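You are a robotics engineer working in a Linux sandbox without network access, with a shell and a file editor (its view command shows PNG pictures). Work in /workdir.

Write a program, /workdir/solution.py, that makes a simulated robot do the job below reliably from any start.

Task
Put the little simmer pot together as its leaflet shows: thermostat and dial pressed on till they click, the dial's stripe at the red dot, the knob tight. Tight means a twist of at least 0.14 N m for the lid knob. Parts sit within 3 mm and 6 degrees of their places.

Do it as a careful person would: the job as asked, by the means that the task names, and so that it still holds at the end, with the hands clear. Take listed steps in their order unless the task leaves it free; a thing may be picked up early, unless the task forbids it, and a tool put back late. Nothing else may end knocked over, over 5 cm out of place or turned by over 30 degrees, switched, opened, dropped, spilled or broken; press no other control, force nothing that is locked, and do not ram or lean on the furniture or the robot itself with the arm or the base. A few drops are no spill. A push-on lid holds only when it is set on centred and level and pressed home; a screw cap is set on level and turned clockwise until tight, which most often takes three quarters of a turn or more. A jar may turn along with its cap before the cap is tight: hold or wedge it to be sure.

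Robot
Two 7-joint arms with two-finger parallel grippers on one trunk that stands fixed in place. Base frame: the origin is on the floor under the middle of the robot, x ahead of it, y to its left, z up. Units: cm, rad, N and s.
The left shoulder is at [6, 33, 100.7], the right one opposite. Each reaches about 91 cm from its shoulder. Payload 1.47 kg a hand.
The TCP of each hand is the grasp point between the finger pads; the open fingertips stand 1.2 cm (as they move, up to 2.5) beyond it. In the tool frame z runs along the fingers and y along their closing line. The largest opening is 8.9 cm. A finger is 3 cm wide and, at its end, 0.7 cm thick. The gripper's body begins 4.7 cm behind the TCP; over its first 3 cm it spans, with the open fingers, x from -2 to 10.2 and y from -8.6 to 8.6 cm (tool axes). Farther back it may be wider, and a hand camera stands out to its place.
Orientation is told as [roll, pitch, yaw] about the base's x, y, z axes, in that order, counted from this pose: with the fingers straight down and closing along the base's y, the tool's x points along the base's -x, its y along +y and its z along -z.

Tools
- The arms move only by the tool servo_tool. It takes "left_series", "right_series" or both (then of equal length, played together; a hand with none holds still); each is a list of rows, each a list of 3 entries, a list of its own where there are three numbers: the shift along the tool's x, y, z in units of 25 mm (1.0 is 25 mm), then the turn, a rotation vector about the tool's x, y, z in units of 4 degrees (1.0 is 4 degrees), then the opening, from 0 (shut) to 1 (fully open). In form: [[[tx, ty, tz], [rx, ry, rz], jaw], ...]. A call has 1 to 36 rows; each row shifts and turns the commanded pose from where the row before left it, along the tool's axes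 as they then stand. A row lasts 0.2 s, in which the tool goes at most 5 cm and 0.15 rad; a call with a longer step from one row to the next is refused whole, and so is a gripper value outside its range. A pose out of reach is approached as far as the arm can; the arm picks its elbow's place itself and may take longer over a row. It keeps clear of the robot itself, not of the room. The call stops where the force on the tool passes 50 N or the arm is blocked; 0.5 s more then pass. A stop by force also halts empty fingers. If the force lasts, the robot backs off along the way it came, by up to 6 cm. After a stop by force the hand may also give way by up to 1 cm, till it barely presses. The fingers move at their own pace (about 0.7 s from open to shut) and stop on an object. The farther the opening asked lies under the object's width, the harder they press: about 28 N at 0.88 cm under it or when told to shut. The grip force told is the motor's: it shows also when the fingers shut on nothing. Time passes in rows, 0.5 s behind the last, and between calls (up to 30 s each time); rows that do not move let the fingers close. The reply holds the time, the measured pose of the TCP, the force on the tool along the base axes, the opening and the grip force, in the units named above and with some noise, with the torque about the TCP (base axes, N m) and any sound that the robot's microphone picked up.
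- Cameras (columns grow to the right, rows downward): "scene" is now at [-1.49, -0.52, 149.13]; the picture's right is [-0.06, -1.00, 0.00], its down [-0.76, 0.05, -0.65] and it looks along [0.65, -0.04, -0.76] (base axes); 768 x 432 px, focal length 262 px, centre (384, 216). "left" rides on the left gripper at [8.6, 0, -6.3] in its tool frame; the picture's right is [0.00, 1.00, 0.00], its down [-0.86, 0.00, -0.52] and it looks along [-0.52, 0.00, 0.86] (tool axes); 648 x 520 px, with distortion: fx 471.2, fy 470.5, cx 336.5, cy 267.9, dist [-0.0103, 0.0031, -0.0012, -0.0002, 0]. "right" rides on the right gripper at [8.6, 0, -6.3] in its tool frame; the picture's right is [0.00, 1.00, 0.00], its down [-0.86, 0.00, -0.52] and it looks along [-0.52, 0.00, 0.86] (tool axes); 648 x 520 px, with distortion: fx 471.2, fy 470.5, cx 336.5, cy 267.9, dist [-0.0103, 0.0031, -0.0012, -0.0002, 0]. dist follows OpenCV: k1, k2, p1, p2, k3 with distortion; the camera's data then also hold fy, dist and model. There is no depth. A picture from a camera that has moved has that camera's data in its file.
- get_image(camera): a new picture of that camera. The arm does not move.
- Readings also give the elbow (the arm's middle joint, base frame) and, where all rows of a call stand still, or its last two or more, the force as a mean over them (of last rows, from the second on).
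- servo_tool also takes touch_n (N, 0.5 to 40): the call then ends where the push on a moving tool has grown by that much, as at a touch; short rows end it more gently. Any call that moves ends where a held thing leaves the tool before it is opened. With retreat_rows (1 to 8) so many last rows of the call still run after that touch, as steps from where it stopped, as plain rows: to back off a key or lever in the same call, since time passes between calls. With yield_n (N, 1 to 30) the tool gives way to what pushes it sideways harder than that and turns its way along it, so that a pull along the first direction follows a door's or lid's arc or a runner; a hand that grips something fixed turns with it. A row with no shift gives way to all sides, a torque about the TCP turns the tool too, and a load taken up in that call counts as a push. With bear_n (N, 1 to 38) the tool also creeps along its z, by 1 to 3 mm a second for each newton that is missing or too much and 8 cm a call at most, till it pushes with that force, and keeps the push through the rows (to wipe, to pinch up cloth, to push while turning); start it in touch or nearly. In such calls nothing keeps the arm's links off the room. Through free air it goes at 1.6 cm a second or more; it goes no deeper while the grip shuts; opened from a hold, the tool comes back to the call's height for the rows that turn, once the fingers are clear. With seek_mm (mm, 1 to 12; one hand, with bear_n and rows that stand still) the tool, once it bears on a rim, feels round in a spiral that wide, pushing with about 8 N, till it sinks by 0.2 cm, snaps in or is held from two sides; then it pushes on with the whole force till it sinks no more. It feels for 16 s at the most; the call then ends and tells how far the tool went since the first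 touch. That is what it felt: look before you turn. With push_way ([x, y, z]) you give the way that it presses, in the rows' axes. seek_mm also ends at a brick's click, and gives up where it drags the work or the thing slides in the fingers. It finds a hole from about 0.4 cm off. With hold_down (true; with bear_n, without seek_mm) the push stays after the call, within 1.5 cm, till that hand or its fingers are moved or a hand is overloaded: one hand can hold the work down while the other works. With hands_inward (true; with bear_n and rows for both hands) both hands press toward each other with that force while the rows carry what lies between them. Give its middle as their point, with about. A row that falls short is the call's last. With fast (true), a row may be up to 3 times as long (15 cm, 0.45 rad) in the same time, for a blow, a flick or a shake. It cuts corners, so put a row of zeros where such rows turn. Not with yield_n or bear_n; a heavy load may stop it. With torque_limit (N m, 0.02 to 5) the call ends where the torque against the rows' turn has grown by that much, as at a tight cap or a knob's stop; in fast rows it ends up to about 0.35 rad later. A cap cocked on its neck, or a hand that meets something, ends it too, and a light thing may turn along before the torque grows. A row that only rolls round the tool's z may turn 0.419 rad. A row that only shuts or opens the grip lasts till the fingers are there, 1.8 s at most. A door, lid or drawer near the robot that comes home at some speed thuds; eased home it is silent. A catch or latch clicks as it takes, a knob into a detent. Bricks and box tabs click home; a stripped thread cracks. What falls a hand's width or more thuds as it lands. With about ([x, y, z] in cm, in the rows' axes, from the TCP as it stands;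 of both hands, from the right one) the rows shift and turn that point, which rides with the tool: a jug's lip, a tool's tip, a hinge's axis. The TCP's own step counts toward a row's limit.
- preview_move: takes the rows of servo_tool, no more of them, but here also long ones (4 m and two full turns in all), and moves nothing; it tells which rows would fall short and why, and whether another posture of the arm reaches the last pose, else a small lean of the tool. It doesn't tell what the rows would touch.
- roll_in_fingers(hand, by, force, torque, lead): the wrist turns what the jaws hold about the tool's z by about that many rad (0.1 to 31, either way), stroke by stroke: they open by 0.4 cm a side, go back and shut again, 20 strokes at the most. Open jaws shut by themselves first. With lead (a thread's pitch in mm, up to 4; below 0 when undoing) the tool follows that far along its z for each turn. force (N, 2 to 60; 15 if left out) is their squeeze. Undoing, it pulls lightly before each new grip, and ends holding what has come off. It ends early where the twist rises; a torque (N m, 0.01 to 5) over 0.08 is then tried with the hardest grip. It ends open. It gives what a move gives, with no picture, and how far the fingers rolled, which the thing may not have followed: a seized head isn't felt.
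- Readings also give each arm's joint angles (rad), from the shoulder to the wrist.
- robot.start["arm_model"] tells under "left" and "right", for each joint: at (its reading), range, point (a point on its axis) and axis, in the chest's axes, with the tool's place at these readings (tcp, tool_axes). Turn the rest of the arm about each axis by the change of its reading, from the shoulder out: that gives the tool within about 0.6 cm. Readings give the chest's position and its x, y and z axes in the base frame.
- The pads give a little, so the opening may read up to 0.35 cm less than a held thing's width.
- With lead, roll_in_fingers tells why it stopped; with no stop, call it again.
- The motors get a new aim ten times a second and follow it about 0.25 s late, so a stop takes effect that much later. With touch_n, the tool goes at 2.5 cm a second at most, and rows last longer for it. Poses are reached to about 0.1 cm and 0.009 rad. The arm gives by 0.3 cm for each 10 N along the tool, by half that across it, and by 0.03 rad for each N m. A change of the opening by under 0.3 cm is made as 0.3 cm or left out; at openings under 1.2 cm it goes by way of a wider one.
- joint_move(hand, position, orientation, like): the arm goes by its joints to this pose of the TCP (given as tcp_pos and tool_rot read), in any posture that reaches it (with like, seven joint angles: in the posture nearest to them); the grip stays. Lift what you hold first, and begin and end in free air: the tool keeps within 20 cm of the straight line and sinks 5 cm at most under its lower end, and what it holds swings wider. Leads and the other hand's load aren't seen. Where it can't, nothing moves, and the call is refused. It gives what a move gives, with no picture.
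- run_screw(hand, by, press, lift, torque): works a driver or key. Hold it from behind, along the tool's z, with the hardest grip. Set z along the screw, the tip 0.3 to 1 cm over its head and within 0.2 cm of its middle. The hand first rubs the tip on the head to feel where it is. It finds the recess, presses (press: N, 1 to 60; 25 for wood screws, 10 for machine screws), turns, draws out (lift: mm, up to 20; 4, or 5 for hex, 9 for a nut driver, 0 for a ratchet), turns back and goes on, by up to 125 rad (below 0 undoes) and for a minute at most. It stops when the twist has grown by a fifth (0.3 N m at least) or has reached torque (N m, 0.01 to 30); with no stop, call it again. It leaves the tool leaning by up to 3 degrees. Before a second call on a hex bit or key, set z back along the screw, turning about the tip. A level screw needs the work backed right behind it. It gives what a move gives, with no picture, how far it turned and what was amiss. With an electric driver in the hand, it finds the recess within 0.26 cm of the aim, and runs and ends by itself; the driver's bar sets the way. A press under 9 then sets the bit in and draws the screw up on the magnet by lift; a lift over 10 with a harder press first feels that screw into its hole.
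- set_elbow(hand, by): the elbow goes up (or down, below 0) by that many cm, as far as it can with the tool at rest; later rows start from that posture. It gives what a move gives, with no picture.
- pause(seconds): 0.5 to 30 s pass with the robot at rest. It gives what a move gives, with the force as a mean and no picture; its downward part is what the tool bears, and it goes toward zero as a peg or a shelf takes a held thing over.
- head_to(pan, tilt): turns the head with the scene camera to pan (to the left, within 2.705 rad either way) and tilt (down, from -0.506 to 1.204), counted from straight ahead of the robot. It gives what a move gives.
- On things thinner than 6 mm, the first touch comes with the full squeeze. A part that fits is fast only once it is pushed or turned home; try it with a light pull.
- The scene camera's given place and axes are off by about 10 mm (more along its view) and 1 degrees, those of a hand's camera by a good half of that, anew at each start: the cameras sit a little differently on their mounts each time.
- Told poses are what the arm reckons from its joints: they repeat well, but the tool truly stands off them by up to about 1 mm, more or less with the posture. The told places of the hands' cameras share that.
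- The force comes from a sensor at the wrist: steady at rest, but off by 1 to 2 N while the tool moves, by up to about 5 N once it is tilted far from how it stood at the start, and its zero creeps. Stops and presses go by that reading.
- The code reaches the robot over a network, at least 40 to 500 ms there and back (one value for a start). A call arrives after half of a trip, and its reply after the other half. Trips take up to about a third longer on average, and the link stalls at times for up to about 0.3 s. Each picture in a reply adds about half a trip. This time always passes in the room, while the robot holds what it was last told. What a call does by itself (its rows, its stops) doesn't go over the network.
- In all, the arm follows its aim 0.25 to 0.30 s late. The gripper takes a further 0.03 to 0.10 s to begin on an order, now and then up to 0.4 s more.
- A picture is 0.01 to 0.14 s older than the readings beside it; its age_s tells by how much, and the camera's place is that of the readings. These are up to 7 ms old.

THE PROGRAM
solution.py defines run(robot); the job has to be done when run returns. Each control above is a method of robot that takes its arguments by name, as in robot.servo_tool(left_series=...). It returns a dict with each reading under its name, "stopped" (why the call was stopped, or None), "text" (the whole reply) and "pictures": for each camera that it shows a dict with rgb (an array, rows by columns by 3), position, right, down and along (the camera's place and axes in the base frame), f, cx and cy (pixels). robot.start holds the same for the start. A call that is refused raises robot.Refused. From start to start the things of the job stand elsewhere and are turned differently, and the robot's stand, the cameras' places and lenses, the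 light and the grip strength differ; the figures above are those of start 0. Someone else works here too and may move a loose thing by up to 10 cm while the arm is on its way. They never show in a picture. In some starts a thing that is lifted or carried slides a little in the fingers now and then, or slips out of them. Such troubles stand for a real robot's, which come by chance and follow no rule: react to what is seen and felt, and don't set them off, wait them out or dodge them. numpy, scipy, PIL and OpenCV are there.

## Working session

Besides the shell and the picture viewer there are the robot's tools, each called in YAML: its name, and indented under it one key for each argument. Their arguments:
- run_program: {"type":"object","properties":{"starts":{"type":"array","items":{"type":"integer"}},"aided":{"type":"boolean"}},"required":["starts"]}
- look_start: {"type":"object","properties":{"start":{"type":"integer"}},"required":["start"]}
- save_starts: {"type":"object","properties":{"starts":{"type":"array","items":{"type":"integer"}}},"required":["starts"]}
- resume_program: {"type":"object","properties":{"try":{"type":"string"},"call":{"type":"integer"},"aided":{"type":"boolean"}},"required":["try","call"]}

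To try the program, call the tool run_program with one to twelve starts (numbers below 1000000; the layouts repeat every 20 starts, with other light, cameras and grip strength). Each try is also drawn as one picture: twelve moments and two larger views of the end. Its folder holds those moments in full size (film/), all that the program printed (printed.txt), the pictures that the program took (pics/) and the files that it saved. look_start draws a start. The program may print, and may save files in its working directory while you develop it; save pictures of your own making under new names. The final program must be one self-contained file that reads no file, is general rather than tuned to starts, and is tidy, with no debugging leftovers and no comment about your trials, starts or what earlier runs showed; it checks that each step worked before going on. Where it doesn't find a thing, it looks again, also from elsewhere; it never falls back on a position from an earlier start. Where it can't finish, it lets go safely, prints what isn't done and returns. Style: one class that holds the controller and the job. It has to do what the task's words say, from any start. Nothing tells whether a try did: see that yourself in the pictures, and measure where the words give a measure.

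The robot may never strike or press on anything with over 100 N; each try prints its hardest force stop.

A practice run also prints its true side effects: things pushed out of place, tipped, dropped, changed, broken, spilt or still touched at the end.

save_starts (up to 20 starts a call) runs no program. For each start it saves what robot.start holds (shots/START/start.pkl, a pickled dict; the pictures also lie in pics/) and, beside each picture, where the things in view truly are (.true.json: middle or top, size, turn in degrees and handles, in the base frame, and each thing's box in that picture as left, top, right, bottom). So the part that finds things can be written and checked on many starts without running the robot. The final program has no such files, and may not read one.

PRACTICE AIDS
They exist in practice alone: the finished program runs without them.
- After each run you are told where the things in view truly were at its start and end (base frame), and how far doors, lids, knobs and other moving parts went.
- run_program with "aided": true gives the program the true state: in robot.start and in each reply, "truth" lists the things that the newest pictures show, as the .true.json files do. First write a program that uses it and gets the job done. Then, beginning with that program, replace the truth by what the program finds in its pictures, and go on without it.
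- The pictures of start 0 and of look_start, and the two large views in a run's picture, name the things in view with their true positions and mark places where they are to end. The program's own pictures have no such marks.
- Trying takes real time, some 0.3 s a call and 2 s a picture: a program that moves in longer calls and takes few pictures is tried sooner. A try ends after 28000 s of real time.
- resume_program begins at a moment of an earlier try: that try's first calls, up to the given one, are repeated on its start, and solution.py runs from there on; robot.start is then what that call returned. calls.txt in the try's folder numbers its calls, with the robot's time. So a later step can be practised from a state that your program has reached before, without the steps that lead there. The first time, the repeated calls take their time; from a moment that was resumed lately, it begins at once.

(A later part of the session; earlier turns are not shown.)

```bash
cd /workdir && sed -n 1,420p src/e_job.py
```

```text
# ------------------------------------------------------------------------------------------------ job

TABLE_HEIGHT = 74.0
TRIES = 6
TIGHT, TIGHT_ENOUGH = 0.2, 0.165
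GIVE = np.array((0.015, 0.015, 0.028))
HOST_SLACK = (0.2, 0.2, 0.03, 0.001, 0.001, 0.012)


class Setback(Exception):
    """A move or a step went wrong in a way that another try may mend."""


def thing_at(kind, pose, score):
    return Record(kind=kind, part=SHAPES[kind], pose=pose, score=score, fitted=False, level=0.0)


def ways_to_hold(thing, rest):
    """The ways in which either hand can hold a thing that lies as `rest` does."""
    return [Record(thing=thing, hand=hand, grip=grip, width=width)
            for grip, width in grips_of(thing.kind, bool(tilt(rest) > 1)) for hand in SIDES]


def nearest_turn(seat, pose, period):
    """The seat, turned as near to the pose as the part's symmetry allows."""
    angle = wrap(heading(pose) - heading(seat))
    return seat @ frame(yaw=angle - wrap(angle, period) if period else angle)


class PotBuilder:
    def __init__(self, robot):
        self.robot, self.now = robot, robot.start
        self.arms = {hand: make_arm(robot.start, hand) for hand in SIDES}
        self.cameras = {hand: Record(mount=np.eye(4), offset=np.zeros(3), cast=(0, 0)) for hand in SIDES}
        self.hand, self.jaws, self.held = 'left', dict.fromkeys(SIDES, FULLY_OPEN), None
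        self.table, self.area, self.leaflet = TABLE_HEIGHT, np.array((20, 100, -47.5, 47.5)), frame((200, 0, 0))
        self.things, self.base, self.efforts, self.parked, self.sounds = [], None, {}, False, []
        self.chance, self.setbacks, self.bracing = np.random.default_rng(0), 0, []

    # ------------------------------------------------------------------------------------- controller

    def call(self, control, **arguments):
        """Runs a control and returns why it stopped, if it did."""
        try:
            self.now = getattr(self.robot, control)(**arguments)
        except self.robot.Refused as refusal:
            raise Setback(f'{control} was refused: {refusal}') from refusal
        self.sounds += re.findall('snap|pop', str(self.now.get('heard')))
        return self.now['stopped']

    def reading(self, name):
        return np.array(self.now[f'{self.hand}_{name}'])

    def pose(self):
        return frame(self.reading('tcp_pos'), *self.reading('tool_rot')[::-1])

    def servo(self, legs, **options):
        rows = rows_along(self.pose(), legs, self.jaws[self.hand] / FULLY_OPEN)
        for first in range(0, len(rows), 36):
            if stopped := self.call('servo_tool', **{f'{self.hand}_series': rows[first:first + 36]}, **options):
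                return stopped
        return None

    def glide(self, goal, stride=2.5):
        if stopped := self.servo([(goal, stride)]):
            raise Setback(stopped)

    def settle(self, goal):
        """Glides to a pose and takes out what is left of the error."""
        for _ in range(3):
            self.glide(goal, 1.0)
            miss = inv(self.pose()) @ goal
            if norm(miss[:3, 3]) < 0.03 and norm(turn_of(miss)) < 0.004:
                break

    def lower(self, goal, slow, touch):
        """Goes down to the goal, slowly over the last cm of it, and tells whether a touch ended the move."""
        start = self.pose()
        share = 1 - slow / max(norm(goal[:3, 3] - start[:3, 3]), 0.01)
        legs = [(between(start, goal, share), 0.7)] if share > 0 else []
        return bool(self.servo(legs + [(goal, 0.15)], touch_n=touch))

    def press(self, force):
        """Shifts the hand so that the force on it comes nearer to the one given."""
        self.glide(shifted(self.pose(), *np.clip((self.reading('force') - force) * GIVE, -0.25, 0.25)), 0.15)

    def set_jaw(self, width):
        self.jaws[self.hand] = min(width, FULLY_OPEN)
        self.call('servo_tool', **{f'{self.hand}_series': [[[0, 0, 0], [0, 0, 0], self.jaws[self.hand] / FULLY_OPEN]]})

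    def rise(self, z=None):
        pose = self.pose()
        z = self.carry_height(pose, self.held and self.held.part, self.held and pose @ self.hold) if z is None else z
        if z > pose[2, 3] + 0.3:
            self.glide(shifted(pose, z=z - pose[2, 3]), 2.0)

    def travel(self, goal):
        """Lifts the hand clear and goes through free air to a pose."""
        arm, here = self.arms[self.hand], self.pose()
        if apart(goal, here) < 8 and norm(turn_of(inv(here) @ goal)) < 0.6 and self.clear_between(here, goal):
            return self.glide(goal)
        self.rise()
        for joints in self.route(goal):
            pose = arm_at(arm, joints)[0]
            try:
                stopped = self.call('joint_move', hand=self.hand, position=pose[:3, 3].tolist(), like=joints.tolist(),
                                    orientation=Rotation.from_matrix(pose[:3, :3]).as_euler('xyz').tolist())
            except Setback:
                stopped = self.servo([(arm_at(arm, each)[0], 4) for each in swing(self.reading('joint angles'), joints)])
            if stopped:
                raise Setback(stopped)

    def park(self):
        self.travel(frame((33, 31 * SIDES[self.hand], self.table + 40), pi))

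    def use(self, hand):
        if hand != self.hand:
            self.park()
            self.hand, self.parked = hand, True

    # --------------------------------------------------------------------------------------- planning

    def bodies(self, *but):
        return [(thing.part.solids, thing.pose) for thing in self.things
                if not any(thing is other for other in (self.held, *but))]

    def room(self, hand):
        """The leaflet, the wall at the table's right edge, the counter at its left, and the other arm."""
        right, left = self.area[2:]
        others = [box(-50, 200, right - 50, right + 0.3, -99, 200), box(-50, 200, left - 0.3, left + 50, -99, 27)]
        others += [box(-20, 44, -23 * SIDES[hand], -50 * SIDES[hand], 37, 90)] * (self.parked and not self.bracing)
        return [(LEAFLET, self.leaflet), (np.array(others), frame((0, 0, self.table))), *self.bracing]

    def gap(self, hand, balls, *but):
        """How near balls (middle, radius) come to the room and the things."""
        least = 3.0
        for solids, pose in self.room(hand) + self.bodies(*but):
            points = apply(inv(pose), balls[:, :3])
            near = distance(bounds(solids), points) - balls[:, 3] < least
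            if near.any():
                least = min(least, (distance(solids, points[near]) - balls[near, 3]).min())
        return least

    def clearance(self, hand, pose, width, *but, joints=None, load=()):
        """How near an arm comes to anything with its hand at a pose; below zero also where it is out of reach."""
        arm, points = self.arms[hand], apply(pose, np.vstack([hand_points(round(width, 1)), *load]))
        if points[:, 2].min() < self.table + 0.2 or (joints is None and (joints := posture(arm, pose)) is None):
            return -9.0
        balls = arm_balls(arm, joints)
        over_table = (balls[:, 2] - balls[:, 3]).min() - self.table
        return min(over_table, self.gap(hand, np.vstack([np.c_[points, np.zeros(len(points))], balls]), *but))

    def moving_clearance(self, pose, joints=None):
        load = [apply(self.hold, self.held.part.edges[::3, :3])] if self.held else []
        return self.clearance(self.hand, pose, float(self.reading('width')), joints=joints, load=load)

    def clear_between(self, here, goal):
        rolls = [stretch(self.arms[self.hand], pose)[1] for pose in (here, goal)]
        return np.ptp(rolls) < 1 and all(self.moving_clearance(between(here, goal, k / 5)) > 0.25 for k in range(6))

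    def route(self, goal):
        """Postures on a way to the goal, by a detour where the direct swing would pass too near a thing."""
        arm, start = self.arms[self.hand], self.reading('joint angles')
        end = posture(arm, goal)
        if end is None:
            raise Setback('a pose is out of reach')

        def gap_along(*postures):
            return min(self.moving_clearance(arm_at(arm, joints)[0], joints)
                       for a, b in zip(postures, postures[1:]) for joints in swing(a, b))

        def detours():
            yield [end]
            for up, back, across in sorted(product((2, 8, 14), (0, 8, -8, 16), (0, 8, -8, 16)), key=norm):
                for shares in ((0.5,), (0.1, 0.9)):
                    poses = [arm_at(arm, start + share * (end - start))[0] for share in shares]
                    vias = [posture(arm, shifted(pose, -back, -arm.side * across, up)) for pose in poses]
                    if all(via is not None for via in vias):
                        yield [*vias, end]

        enough, widest, best = min(1.5, gap_along(start, start), gap_along(end, end)) - 0.2, -np.inf, None
        for route in detours():
            if (gap := gap_along(start, *route)) > widest:
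                widest, best = gap, route
            if widest > enough:
                break
        if widest < min(enough, 0):
            raise Setback('no clear way for the arm')
        return best

    def carry_height(self, pose, part=None, part_pose=None):
        """The height of the TCP at which the hand and the part in it pass over all things."""
        lowest = apply(pose, hand_points(2.0))[:, 2].min()
        if part:
            lowest = min(lowest, apply(part_pose, part.solids[:, [1, 2, 5]])[:, 2].min() - 1)
        top = max([thing.pose[2, 3] + thing.part.height for thing in self.things] + [self.table + 10.5])
        return top + 1.7 + pose[2, 3] - lowest

    def above(self, pose, part, part_pose):
        return shifted(pose, z=self.carry_height(pose, part, part_pose) - pose[2, 3])

    def strain(self, hand, pose):
        """A quick measure of how awkward a pose is."""
        length, roll = stretch(self.arms[hand], shifted(pose, z=7))
        across = max(-SIDES[hand] * pose[1, 3] - 12, 0)
        return (2 * tilt(pose) + tilt(pose) ** 2 + 0.2 * max(length - 57, 25 - length, 0) + 0.01 * length + max(abs(roll) - 2.1, 0)
                + 0.1 * across)

    def effort(self, way, rest):
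        """What it costs to hold a thing that way where it rests at a pose, infinite where that is not possible."""
        hand, thing, pose, opening = way.hand, way.thing, rest @ way.grip, way.width + SPARE_OPENING
        key = (hand, id(thing), way.width, *pose.round(2).ravel())
        if key not in self.efforts:
            gap = self.clearance(hand, pose, opening, thing)
            possible = gap > 0.25 and self.clearance(hand, self.above(pose, thing.part, rest), opening, thing) > 0.25
            self.efforts[key] = self.strain(hand, pose) + 1.5 * max(1.2 - gap, 0) if possible else np.inf
        return self.efforts[key]

    def plan(self, things, targets):
        """A good way to take one of the things to one of the target poses, or None."""
        ways = [way for thing in things for way in ways_to_hold(thing, thing.pose)]
        here, plans, self.efforts = self.pose(), [], {}
        for way in ways:
            pick = way.thing.pose @ way.grip
            way.cost = 0.15 * abs(wrap(heading(pick) - heading(here))) if way.hand == self.hand else 0.6
            way.cost += self.setbacks * self.chance.uniform(0, 0.3) + 0.02 * apart(pick, targets[0])
            way.rank = way.cost + self.strain(way.hand, pick) + min(
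                self.strain(way.hand, target @ way.grip) for target in targets[::len(targets) // 13 + 1])
        for way in sorted(ways, key=lambda each: each.rank):
            way.cost += self.effort(way, way.thing.pose)
            if way.cost < np.inf:
                costs = [self.effort(way, target) + 0.1 * abs(wrap(heading(target) - heading(way.thing.pose)))
                         for target in targets]
                way.cost, way.target = way.cost + min(costs), targets[np.argmin(costs)]
                plans += [way] * bool(way.cost < np.inf)
            if len(plans) > 25:
                break
        return min(plans, key=lambda each: each.cost, default=None)

    def stopovers(self, thing, rest, goals):
        """Poses on clear places of the table from which a thing that rests like that can go to one of the goals."""
        self.efforts = {}
        ways = [way for way in ways_to_hold(thing, rest) if any(self.effort(way, goal) < 4.5 for goal in goals)]
        poses = [spot @ frame(yaw=yaw) @ rest for spot in self.free_spots(thing) for yaw in TURNS[::2]]
        return [pose for pose in poses if any(self.effort(way, pose) < 4.5 for way in ways)]

    def free_spots(self, thing):
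        """Clear places on the table near the pot, the handiest first."""
        spots = []
        for ahead, aside in product(range(-21, 7, 3), range(-36, 37, 3)):
            spot = frame(self.base.pose[:3, 3] + (ahead, aside, 0))
            gap = min(distance(bounds(solids), apply(inv(pose), spot[None, :3, 3]))[0]
                      for solids, pose in self.bodies(thing) + [(LEAFLET, self.leaflet)]) - thing.part.radius
            if gap > 1.5 and spot[0, 3] - thing.part.radius > max(self.area[0] + 5, 32):
                spots.append((0.3 * apart(spot, thing.pose) + apart(spot, self.base.pose) - 4 * min(gap, 5), spot))
        chosen = []
        for _, spot in sorted(spots, key=lambda pair: pair[0]):
            chosen += [spot] * all(apart(spot, other) > 7 for other in chosen)
        return chosen[:7]

    # ----------------------------------------------------------------------------------------- seeing

    def look(self):
        picture = self.robot.get_image(camera=self.hand)['pictures'][self.hand]
        return correct(make_view(picture, self.pose(), float(self.reading('width'))), self.cameras[self.hand])

    def look_at(self, point, span, yaw, pitch):
        """Takes a picture of a point from the free pose that comes nearest to the one asked for."""
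        back = np.array((*polar(-1, bearing(self.arms[self.hand], point)), 0))
        changes = product((0, 1, -1, 2, -2, 4, -4), (0, 1, -1, 2, -2), (0, 1, -1, 2, 3, 5), (0, 1, 2))
        for turn, lean, draw, nearer in sorted(changes, key=norm):
            pose = aimed_at(point + 3.5 * draw * back, span * (1 - 0.1 * nearer), yaw + 0.25 * turn, pitch + 0.15 * lean)
            pose = shifted(pose, z=max(self.carry_height(pose) - pose[2, 3], 0))
            if self.moving_clearance(pose) > 1:
                self.travel(pose)
                return self.look()
        raise Setback('no place to look from')

    def loose(self, kind):
        return [thing for thing in self.things if thing.kind == kind and not thing.fitted]

    def fitted(self, kind):
        return next((thing for thing in self.things if thing.kind == kind and thing.fitted), None)

    def missing(self):
        return [kind for kind in SHAPES if COUNTS[kind] > sum(thing.kind == kind and thing.score > 0 for thing in self.things)]

    def judge(self, view, kind, pose, reach, blockers, turn_known=False):
        """Fits a part that lies near the pose; its score is zero where it is not there."""
        part = SHAPES[kind]
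        pose, score = settle_on_edges(view, part, pose, reach, blockers, turn_known)
        coloured = tint_share(view, part, pose, blockers) > 0.25 or (kind == 'thermostat' and tilt(pose) < 1)
        return pose, score if score > part.least and coloured else 0.0

    def detect(self, view, kinds):
        """Adds what the view shows of these kinds; where finds overlap or are too many, the clearest stay."""
        for kind in sorted(kinds, key=lambda each: -SHAPES[each].radius):
            part, finds = SHAPES[kind], []
            blockers = [(LEAFLET, self.leaflet)] + [(thing.part.solids, thing.pose) for thing in self.things
                                                    if thing.fitted or thing.part.radius > 2 * part.radius]
            for rest in rests_of(kind):
                by_rims = tilt(rest) < 1 and len(part.rims) > 0
                level = self.table + (part.rim_z if by_rims else 1.2)
                for place in candidates(view, part, level, self.area, by_rims, 3 if part.radius > 3 else 7):
                    pose, score = self.judge(view, kind, frame((*place, self.table)) @ rest, 0.4 if by_rims else 0.9, blockers)
                    if score and sight_share(view, part, pose, blockers) > 0.6:
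                        finds.append(thing_at(kind, pose, score))
            kept = []
            for thing in sorted(self.things + finds, key=lambda each: (not each.fitted, -each.score)):
                room = thing.fitted or sum(other.kind == thing.kind for other in kept) < COUNTS[thing.kind]
                if room and (thing.fitted or not any(overlap(thing, other) for other in kept)):
                    kept.append(thing)
            self.things = kept

    def observe(self, view, wanted=None):
        """Brings the loose things up to date with a view, and looks in it for any that are missing."""
        for thing in self.things:
            blockers = self.bodies(thing) + [(LEAFLET, self.leaflet)]
            if not thing.fitted and sight_share(view, thing.part, thing.pose, blockers) > (0.3 if thing is wanted else 0.85):
                pose, thing.score = self.judge(view, thing.kind, thing.pose, 1.0, blockers, True)
                thing.pose = pose if thing.score else thing.pose
        self.detect(view, self.missing())

    def search_for(self, kinds, near):
        """Looks over the table, from near a place outward and from two sides, till none of these is missing."""
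        x, y, _ = self.base.pose[:3, 3]
        spots = [np.array((x + ahead, y + aside, self.table)) for ahead in (-12, 8) for aside in (-36, -13, 13, 36)]
        spots = [near] + sorted(spots, key=lambda spot: norm(spot - near) + 25 * ((spot[1] - y) * (near[1] - y) < 0))
        for turn, spot in product((2.2, 4.2), spots):
            if not set(kinds) & set(self.missing()):
                return
            with suppress(Setback):
                self.use('left' if spot[1] > y else 'right')
                self.observe(self.look_at(spot, 38, bearing(self.arms[self.hand], spot) + SIDES[self.hand] * turn, 0.3))

    def find_base(self):
        part, side = SHAPES['base'], SIDES[self.hand]
        for x, y in ((54, 0), (64, -8), (44, -8), (64, 12), (44, 12)):
            self.travel(frame((x - 2, y + 2 * side, self.table + 38), side * pi / 2, 0.45))
            view = self.look()
            for place in candidates(view, part, self.table + part.rim_z, (30, 90, -35, 35), True, 4):
                pose, score = settle_roughly(view, part, frame((*place, self.table)), 0.5, False)
                if score > part.least:
                    return thing_at('base', frame((*pose[:2, 3], self.table), heading(pose)), score), view
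        raise Setback('the base was not found')

    def calibrate_camera(self):
        """Learns from looks at the base how this hand's camera sits and how it renders grey."""
        base, side, views, poses = self.base, SIDES[self.hand], [], []
        point = apply(base.pose, (-1, 0, 3))
        wishes = [(0.6, 0, 27), (2.2, 0.1, 30), (3.6, 0.5, 24), (5.4, 0, 24), (4.4, 0.2, 28), (3, 0.4, 28), (1.4, 0.2, 25)]
        for turn, pitch, span in wishes:
            view = self.look_at(point, span, bearing(self.arms[self.hand], point) + side * turn, pitch)
            pose, score = settle_roughly(view, base.part, base.pose, 2.5, True)
            if score > base.part.least:
                views, poses = views + [view], poses + [pose]
            if len(views) >= 4:
                pose, mount, error = calibrate(views, base.part, poses)
                if error < 0.45:
                    patch = apply(pose, ring(*base.part.patch)[:, :3])
                    cast = np.median([sample(view.hue, project(view, patch)[None])[0] for view in views], (0, 1))
                    offset = told_offset(views)
                    self.cameras[self.hand] = Record(mount=mount, offset=offset, cast=cast)
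                    base.pose, self.table = shifted(pose, *offset), pose[2, 3] + offset[2]
                    return views
        raise Setback('the camera could not be calibrated')

    def survey(self):
        """Finds the base, calibrates both cameras on it, then maps the table and all that lies on it."""
        self.use('right')
        self.base, first = self.find_base()
        self.base.fitted, self.things = True, [self.base]
        x, y, _ = self.base.pose[:3, 3]
        self.area, self.leaflet = np.array((x - 25, x + 35, y - 47.5, y + 47.5)), frame((x + 10, y, self.table))
        close, wide = [], []
        for hand, side in SIDES.items():
            self.use(hand)
            close += [correct(view, self.cameras[hand]) for view in self.calibrate_camera()]
            for aside, pitch in ((10, 0.4), (37, 0.2)):
                wide.append(self.look_at(np.array((x - 3, y + side * aside, self.table)), 47, side * pi / 2, pitch))
        wide.append(correct(first, self.cameras['right']))
        self.area, self.leaflet = map_table(close + wide, self.base.pose)
        for view in wide:
            self.detect(view, [kind for kind in SHAPES if COUNTS[kind]])
        for view in close:
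            self.detect(view, self.missing())
        self.search_for(self.missing(), self.base.pose[:3, 3])

    # --------------------------------------------------------------------------------------- handling

    def take(self, things, targets):
        """Picks one of the things up in a way that suits a target; returns that way, or None if there is none."""
        way = self.plan(things, targets)
        for _ in range(5):
            if way is None:
                return None
            thing, pick = way.thing, way.thing.pose @ way.grip
            self.use(way.hand)
            self.observe(self.look_at(middle_of(thing.part, thing.pose), 19 + 1.2 * thing.part.radius, heading(pick),
                                      max(-np.arcsin(pick[2, 0]), 0)), thing)
            things = [each for each in self.loose(thing.kind) if each.score and apart(each.pose, thing.pose) < 12]
            if not things:
                raise Setback(f'the {thing.kind} is not where it was seen')
            seen = any(each is thing for each in things)
            way = self.plan([thing] if seen else things, targets)
            if seen and way and way.hand == self.hand:
                self.grasp(way)
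                self.glide(shifted(self.pose(), z=1), 0.4)
                self.rise()
                self.check_grip()
                return way
        raise Setback(f'the {thing.kind} was not seen steadily')

    def grasp(self, way):
        """Shuts the fingers on a thing and sees how it sits in them."""
        thing, pick = way.thing, way.thing.pose @ way.grip
        self.set_jaw(way.width + SPARE_OPENING)
        self.travel(self.above(pick, None, None))
```

```bash
cd /workdir && sed -n 420,790p src/e_job.py
```

```text
        self.travel(self.above(pick, None, None))
        if self.lower(pick, 0.5, 4):
            raise Setback(f'the fingers met something on their way to the {thing.kind}')
        self.settle(pick)
        self.set_jaw(0)
        self.held, self.hold, self.width = thing, inv(self.pose()) @ thing.pose, way.width
        self.check_grip()
        self.measure_hold(self.look(), (0.15, 0.08, 0.02, 0.02, 0.01, 0.1), frame(apply(self.pose(), PADS), heading(pick)))

    def check_grip(self):
        if not -min(0.45, self.width / 2) < self.reading('width') - self.width < 0.6:
            raise Setback(f'the {self.held.kind} is not in the fingers as it should be')

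    def carry(self, target):
        """Brings the held thing high over a pose."""
        self.travel(self.above(target @ inv(self.hold), self.held.part, target))
        self.check_grip()

    def measure_hold(self, view, slack, pivot):
        pose, score = fit_freely(view, self.held.part, view.hand @ self.hold, slack, pivot)
        if score < 0.25:
            raise Setback(f'the {self.held.kind} is not seen in the fingers')
        self.hold = inv(view.hand) @ pose
        return score

    def measure_host(self, view, host):
        """Brings the pose of a fitted part, and of all that sits on it, up to date; tells how clearly it was seen."""
        blockers = self.bodies(host) + self.bracing
        if self.held:
            blockers.append((self.held.part.solids, view.hand @ self.hold))
        pose = frame((*host.pose[:2, 3], self.table + host.level), heading(host.pose))
        pose, score = fit_freely(view, host.part, pose, HOST_SLACK, frame(pose[:3, 3]), blockers)
        if score > 0.35:
            self.move_pot(host, frame(pose[:3, 3], heading(pose) if host.part.period else heading(host.pose)))
        return score

    def move_pot(self, host, pose):
        """Moves a fitted part and all that was fitted after it."""
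        move, kinds = pose @ inv(host.pose), list(SHAPES)
        for thing in self.things:
            if thing.fitted and kinds.index(thing.kind) >= kinds.index(host.kind):
                thing.pose = move @ thing.pose

    def find_pot(self):
        """Looks for the pot anew, in case someone has moved it."""
        base, (x, y, _) = self.base, self.base.pose[:3, 3]
        top = self.fitted('crock') or self.fitted('shell') or base
        view = self.look_at(middle_of(top.part, top.pose), 38, bearing(self.arms[self.hand], (x, y)) + SIDES[self.hand] * 2, 0.2)
        places = candidates(view, top.part, top.pose[2, 3] + top.part.rim_z, (x - 13, x + 13, y - 13, y + 13), True, 3)
        finds = []
        for place in places:
            shift = frame((place[0] - x, place[1] - y, 0))
            blockers = [(thing.part.solids, shift @ thing.pose) for thing in self.things if thing.fitted and thing is not base]
            finds.append(settle_on_edges(view, base.part, shift @ base.pose, 0.6, blockers))
        pose, score = max(finds, key=lambda pair: pair[1], default=(None, 0))
        if score > base.part.least:
            self.move_pot(base, pose)
        self.observe(view)

    def release(self):
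        thing, self.held = self.held, None
        thing.pose = self.pose() @ self.hold
        self.set_jaw(self.width + SPARE_OPENING)
        self.glide(shifted(self.pose(), z=2), 0.7)
        self.rise()

    def set_down(self, target):
        self.carry(target)
        thing, goal = self.held, target @ inv(self.hold)
        self.lower(shifted(goal, z=-0.2), 1.0, 3)
        self.release()
        thing.pose = frame((*target[:2, 3], self.table), heading(target)) @ rests_of(thing.kind)[int(tilt(target) > 1)]

    def stage(self, things, seats):
        """Moves one of the things a stage nearer to lying so that it can be taken to a seat."""
        for thing in things:
            targets = self.stopovers(thing, np.eye(4), seats)
            stages = [targets]
            if tilt(thing.pose) > 1:
                leaning = [frame((0, 0, thing.part.radius * np.sin(lean)), pitch=lean) for lean in (0.0, 0.15, 0.3)]
                targets = [target @ lean for target in targets for lean in leaning]
                stages = chain([targets], (self.stopovers(thing, rest, targets) for rest in rests_of(thing.kind)[1:]))
            for targets in stages:
                if targets and (way := self.take([thing], targets)):
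                    return self.set_down(way.target)
        raise Setback(f'no way to take the {things[0].kind}')

    def fetch(self, step, host):
        """Takes a part of the step's kind in a way that suits its seat."""
        period = SHAPES[step.kind].period
        seats = [host.pose @ step.seat @ frame(yaw=yaw) for yaw in (np.arange(0, 6.2, period) if period else TURNS)]
        for _ in range(4):
            if not any(thing.score for thing in self.loose(step.kind)):
                self.search_for([step.kind], (self.loose(step.kind) or [host])[0].pose[:3, 3])
            things = [thing for thing in self.loose(step.kind) if thing.score]
            if not things:
                raise Setback(f'no {step.kind} was found')
            upright = [thing for thing in things if tilt(thing.pose) < 1]
            if upright and (way := self.take(upright, seats)):
                return way
            self.stage(things, seats)
        raise Setback(f'no way to bring the {step.kind} to its place')

    def sink(self, seat):
        """Lowers the held part and tells whether it came down to its seat."""
        self.lower(shifted(seat, z=-0.45) @ inv(self.hold), 2.0, 4)
        return (self.pose() @ self.hold)[2, 3] < seat[2, 3] + 0.3

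    def rub(self, seat, radius):
        """Rubs the held part lightly round a small circle, twisting it to and fro; tells whether it sank."""
        top = self.pose()[2, 3]
        for half in (0, pi):
            level = shifted(seat, z=(self.pose() @ self.hold - seat)[2, 3])
            poses = [shifted(level, *polar(radius, angle)) @ frame(yaw=radius / 8 * np.sin(3 * angle))
                     for angle in half + np.linspace(0, pi, int(radius * 30) + 6)]
            self.servo([(pose @ inv(self.hold), 0.2) for pose in poses], bear_n=2.5,
                       push_way=apply(FLIP, -self.pose()[2, :3]).tolist())
            self.note(radius, top)
            if self.pose()[2, 3] < top - 0.25:
                return True
        return False

    def feel_in(self, seat):
        """Brings the held part down to its seat, feeling for the way where it comes to rest too high."""
        if self.sink(seat):
            return True
        for radius in (0.05, 0.1, 0.16, 0.22):
            if self.rub(seat, radius):
                found = self.pose() @ self.hold
                if self.sink(frame((*found[:2, 3], seat[2, 3]), heading(found))):
                    return True
        return False

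    def insert(self, step, host, target):
        """Lines the held part up over its seat, as one picture shows both, and lowers it there."""
        part = self.held.part
        self.carry(target)
        for _ in range(3):
            self.glide(shifted(target, z=step.depth + 1.2) @ inv(self.hold), 1.5)
            self.check_grip()
            view = self.look()
            self.measure_hold(view, part.play, frame(apply(view.hand, PADS), heading(view.hand)))
            if self.measure_host(view, host) < 0.3 and not self.setbacks:
                raise Setback('the pot is not seen where it stood')
            target = nearest_turn(host.pose @ step.seat, view.hand @ self.hold, part.period)
            self.settle(shifted(target, z=step.depth + 0.3) @ inv(self.hold))
            if self.feel_in(target):
                return
            self.glide(shifted(self.pose(), z=1), 0.5)
        raise Setback(f'the {step.kind} does not go down to its place')

    def inspect(self, step, thing):
        """Looks at a part that was let go on the pot; returns its seat and whether it sits there."""
        part, host, hand = thing.part, self.fitted(step.host), self.pose()
        slack = (0.2, 0.2, 0.08, 0.04, 0.04, 0.05 if part.radius < 3 else 0.02)
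        for turn in (0, 0.8, -0.8):
            view = self.look_at(middle_of(part, thing.pose), 15 + 1.5 * part.radius, heading(hand) + turn,
                                max(-np.arcsin(hand[2, 0]), 0))
            self.measure_host(view, host)
            seat = nearest_turn(host.pose @ step.seat, thing.pose, part.period)
            pose, thing.score = fit_freely(view, part, seat, slack, frame(middle_of(part, seat)), self.bodies(thing))
            if thing.score > 0.35:
                thing.pose, off = pose, inv(seat) @ pose
                level = tilt(off) < (0.15 if part.radius < 3 else 0.05) and off[2, 3] < 0.3
                turned = part.period and abs(heading(off)) > 0.065
                return seat, level and not turned and norm(middle_of(part, off)[:2]) < 0.17
        thing.score = 0
        raise Setback(f'the {thing.kind} is not seen in its place')

    def adjust(self, way, seat):
        """Takes hold of a part that sits a little off, and slides it to its seat."""
        self.grasp(way)
        high = max((self.pose() @ self.hold)[2, 3] - seat[2, 3], 0)
        self.servo([(shifted(seat, z=high + 0.05) @ inv(self.hold), 0.1)], touch_n=6)
        self.feel_in(seat)
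        self.release()

    # ------------------------------------------------------------------------------------------ steps

    def place(self, step):
        """Brings a part to its seat and sees that it sits there."""
        host = self.fitted(step.host)
        way = self.fetch(step, host)
        thing, self.sounds = way.thing, []
        self.insert(step, host, way.target)
        self.release()
        for tries_left in (3, 2, 1, 0):
            seat, seated = self.inspect(step, thing)
            if seated:
                thing.pose = frame((*thing.pose[:2, 3], seat[2, 3]), heading(thing.pose))
                thing.fitted, thing.level = True, host.level + step.seat[2, 3]
                return
            if tries_left:
                self.adjust(way, seat)
        raise Setback(f'the {step.kind} does not stay in its place')

    def click(self, step):
        """Presses on a part with the shut fingers till it is heard to snap home."""
        thing = self.fitted(step.kind)
        if self.setbacks:
            self.inspect(step, thing)
        top = apply(thing.pose, (0, 0, thing.part.height))
        goals = [fingertips_on(top, yaw, pitch, 0) for yaw in TURNS for pitch in (0, 0.2, 0.4)]
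        goals = [goal for goal in goals if self.clearance(self.hand, shifted(goal, z=0.5), 0, thing) > 0.8
                 and self.clearance(self.hand, self.above(goal, None, None), 0) > 0.8]
        if not goals:
            raise Setback(f'no way to press on the {thing.kind}')
        goal = min(goals, key=lambda each: self.strain(self.hand, each) + 0.2 * norm(turn_of(inv(self.pose()) @ each)))
        self.set_jaw(0)
        self.travel(self.above(goal, None, None))
        slack = self.reading('force')
        self.lower(shifted(goal, z=-0.4), 1.0, 3)
        for force in (8, 13, 18, 22, 26, 30, 34, 38):
            if self.sounds[-1:] != ['snap']:
                self.press(slack + (0, 0, force))
        self.glide(shifted(self.pose(), z=3), 0.7)
        self.set_jaw(3)
        if self.sounds[-1:] != ['snap']:
            raise Setback(f'the {thing.kind} did not click')

    def longest_stroke(self, hand, knob):
        """How well a hand can turn the knob, and the poses of its stroke in clockwise order."""
        arm, strokes = self.arms[hand], [(-np.inf, [])]
        for grip, width in grips_of(knob.kind, False):
            if abs(heading(grip)) < 0.01 and grip[2, 0] <= 0:
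                run = []
                for pose in [frame(knob.pose[:3, 3], bearing(arm, knob.pose[:3, 3]) - yaw) @ grip for yaw in TURNS[1:]]:
                    free = abs(stretch(arm, pose)[1]) < 2.4 and all(
                        self.clearance(hand, shifted(pose, z=z), width + SPARE_OPENING, knob) > 0.8 for z in (0, 5))
                    run = (run + [pose])[-12:] if free else []
                    if len(run) > 4:
                        strokes.append((min(len(run), 8) + 0.1 * len(run) - 8 * tilt(grip), run))
        return max(strokes, key=lambda pair: pair[0])

    def plan_screwing(self, knob, lid):
        """A hand and its pose to hold the lid still, and the other hand with its stroke."""
        plans, rim = [], apply(lid.pose, (0, 0, 0.93))
        poses = [fingertips_on(rim + (*polar(-3.5, yaw), 0), yaw, -lean, FULLY_OPEN)
                 for yaw in TURNS for lean in (1.1, 1.25, 1.4)]
        for holder, turner in (SIDES, reversed(SIDES)):
            free = [pose for pose in poses if self.clearance(holder, pose, FULLY_OPEN, lid) > 0.3
                    and self.clearance(holder, self.above(pose, None, None), FULLY_OPEN) > 1]
            for pose in sorted(free, key=lambda each: self.strain(holder, each) - 4 * tilt(each))[:8]:
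                self.bracing = arm_solids(self.arms[holder], pose, FULLY_OPEN)
                worth, stroke = self.longest_stroke(turner, knob)
                worth += 4 * tilt(pose) - self.strain(holder, pose) + self.setbacks * self.chance.uniform()
                plans += [(worth, holder, pose, turner, stroke)] * bool(stroke)
                self.bracing = []
        if not plans:
            raise Setback('no way to turn the knob')
        return max(plans, key=lambda each: each[0])[1:]

    def twist(self, axis, slack):
        """Turns the gripped knob on by small steps and returns the second highest twist that it takes."""
        twists = [0, 0]
        while len(twists) < 9 and sorted(twists)[-2] < TIGHT:
            self.glide(axis @ frame(yaw=-0.035) @ inv(axis) @ self.pose())
            twists.append(self.reading('ft_torque')[2] - slack)
            self.note2('step', slack)
        return sorted(twists)[-2]

    def turn_knob(self, knob, stroke):
        """Turns the knob stroke by stroke, following it where it pushes sideways, till it is tight."""
        opening, axis, twist = 2 * knob.part.radius + SPARE_OPENING, frame(knob.pose[:3, 3]), 0
        stroke = [inv(axis) @ pose for pose in stroke]
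        self.set_jaw(opening)
        self.travel(shifted(axis @ stroke[0], z=5))
        self.measure_host(self.look(), self.fitted('lid'))
        axis = frame(knob.pose[:3, 3])
        if self.lower(axis @ stroke[0], 0.5, 4):
            raise Setback('the fingers met something on their way to the knob')
        for _ in range(int(45 / (TURNS[1] * (len(stroke) - 2)))):
            self.settle(axis @ stroke[0])
            force, torque = self.reading('force'), self.reading('ft_torque')[2]
            self.set_jaw(0)
            if abs(self.reading('width') - 2 * knob.part.radius) > 0.5:
                raise Setback('the knob is not between the fingers')
            pushed = self.reading('force') - force
            legs = [(shifted(axis @ pose, z=-0.006 * k), 1) for k, pose in enumerate(stroke[1:-1])]
            stopped = self.servo(legs, torque_limit=TIGHT)
            pushed += self.reading('force') - force
            self.turned += -wrap(heading(self.pose()) - heading(stroke[0]) + 2) + 2
            self.note2(stopped, torque)
            before, twist = twist, 0
            if stopped or self.reading('ft_torque')[2] - torque > 0.09:
                twist = self.twist(axis, torque)
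            self.set_jaw(opening)
            if twist > TIGHT or min(twist, before) > TIGHT_ENOUGH:
                return
            axis = shifted(axis, *np.clip(0.35 * pushed * GIVE, -0.1, 0.1)[:2])
            nearest = np.argmin([abs(wrap(heading(pose) - heading(self.pose()))) for pose in stroke])
            self.servo([(axis @ pose, 1) for pose in stroke[nearest::-1]])
        raise Setback('the knob does not get tight')

    def screw(self, step):
        """One hand presses on the lid's rim, on either side of the knob, while the other turns the knob."""
        knob, lid = self.fitted(step.kind), self.fitted(step.host)
        holder, brace, turner, stroke = self.plan_screwing(knob, lid)
        self.use(holder)
        self.set_jaw(FULLY_OPEN)
        self.travel(self.above(brace, None, None))
        self.glide(shifted(brace, z=1.5), 1.5)
        slack = self.reading('force')
        if not self.lower(shifted(brace, z=-0.6), 2.0, 3):
            raise Setback('the fingers did not meet the lid')
        for _ in range(5):
            self.press(slack + (0, 0, 11))
        self.note2('braced', 0)
        self.hand, self.bracing = turner, arm_solids(self.arms[holder], brace, FULLY_OPEN)
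        try:
            self.turn_knob(knob, stroke)
        finally:
            self.set_jaw(2 * knob.part.radius + SPARE_OPENING)
            self.glide(shifted(self.pose(), z=4), 0.7)
            self.use(holder)
            self.bracing = []
            self.glide(shifted(self.pose(), z=2), 0.5)

    def recover(self):
        """Lets go safely, lifts the hand clear and makes sure of where the pot stands."""
        if thing := self.held:
            self.set_jaw(0)
            if self.reading('width') < min(self.width / 2, 0.5):
                thing.pose = frame((*(self.pose() @ self.hold)[:2, 3], self.table))
                thing.score, self.held = 0, None
            elif norm((self.pose() @ self.hold - thing.pose)[:3, 3]) < 0.7:
                self.release()
            else:
                self.put_away()
        self.rise()
        if self.base:
            self.find_pot()

    def put_away(self):
        """Sets the held thing on the table, back in its old place if it can."""
        thing, way = self.held, Record(thing=self.held, hand=self.hand, grip=inv(self.hold), width=self.width)
        rest = rests_of(thing.kind)[int(tilt(thing.pose) > 1)]
        targets = [spot @ frame(yaw=yaw) @ rest for spot in self.free_spots(thing) for yaw in TURNS]
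        self.efforts = {}
        on_table = abs(thing.pose[2, 3] - self.table - rest[2, 3]) < 0.3
        self.set_down(thing.pose if on_table else min(targets, key=lambda each: self.effort(way, each)))

    def attempt(self, action, *arguments):
        """Runs an action, and again after each setback, a few times."""
        for self.setbacks in range(TRIES):
            try:
                return action(*arguments)
            except Setback as setback:
                print(setback)
                with suppress(Setback):
                    self.recover()
        raise Setback('too many setbacks')

    def build(self):
        tasks = [(name, step) for step in STEPS for name in ('place', step.finish) if name]
        with suppress(Setback):
            self.attempt(self.survey)
            while tasks:
                self.attempt(getattr(self, tasks[0][0]), tasks[0][1])
                tasks.pop(0)
        with suppress(Setback):
            self.park()
        if tasks:
            print('Not done:', ', '.join(f'{name} the {step.kind}' for name, step in tasks))


def run(robot):
    PotBuilder(robot).build()
```

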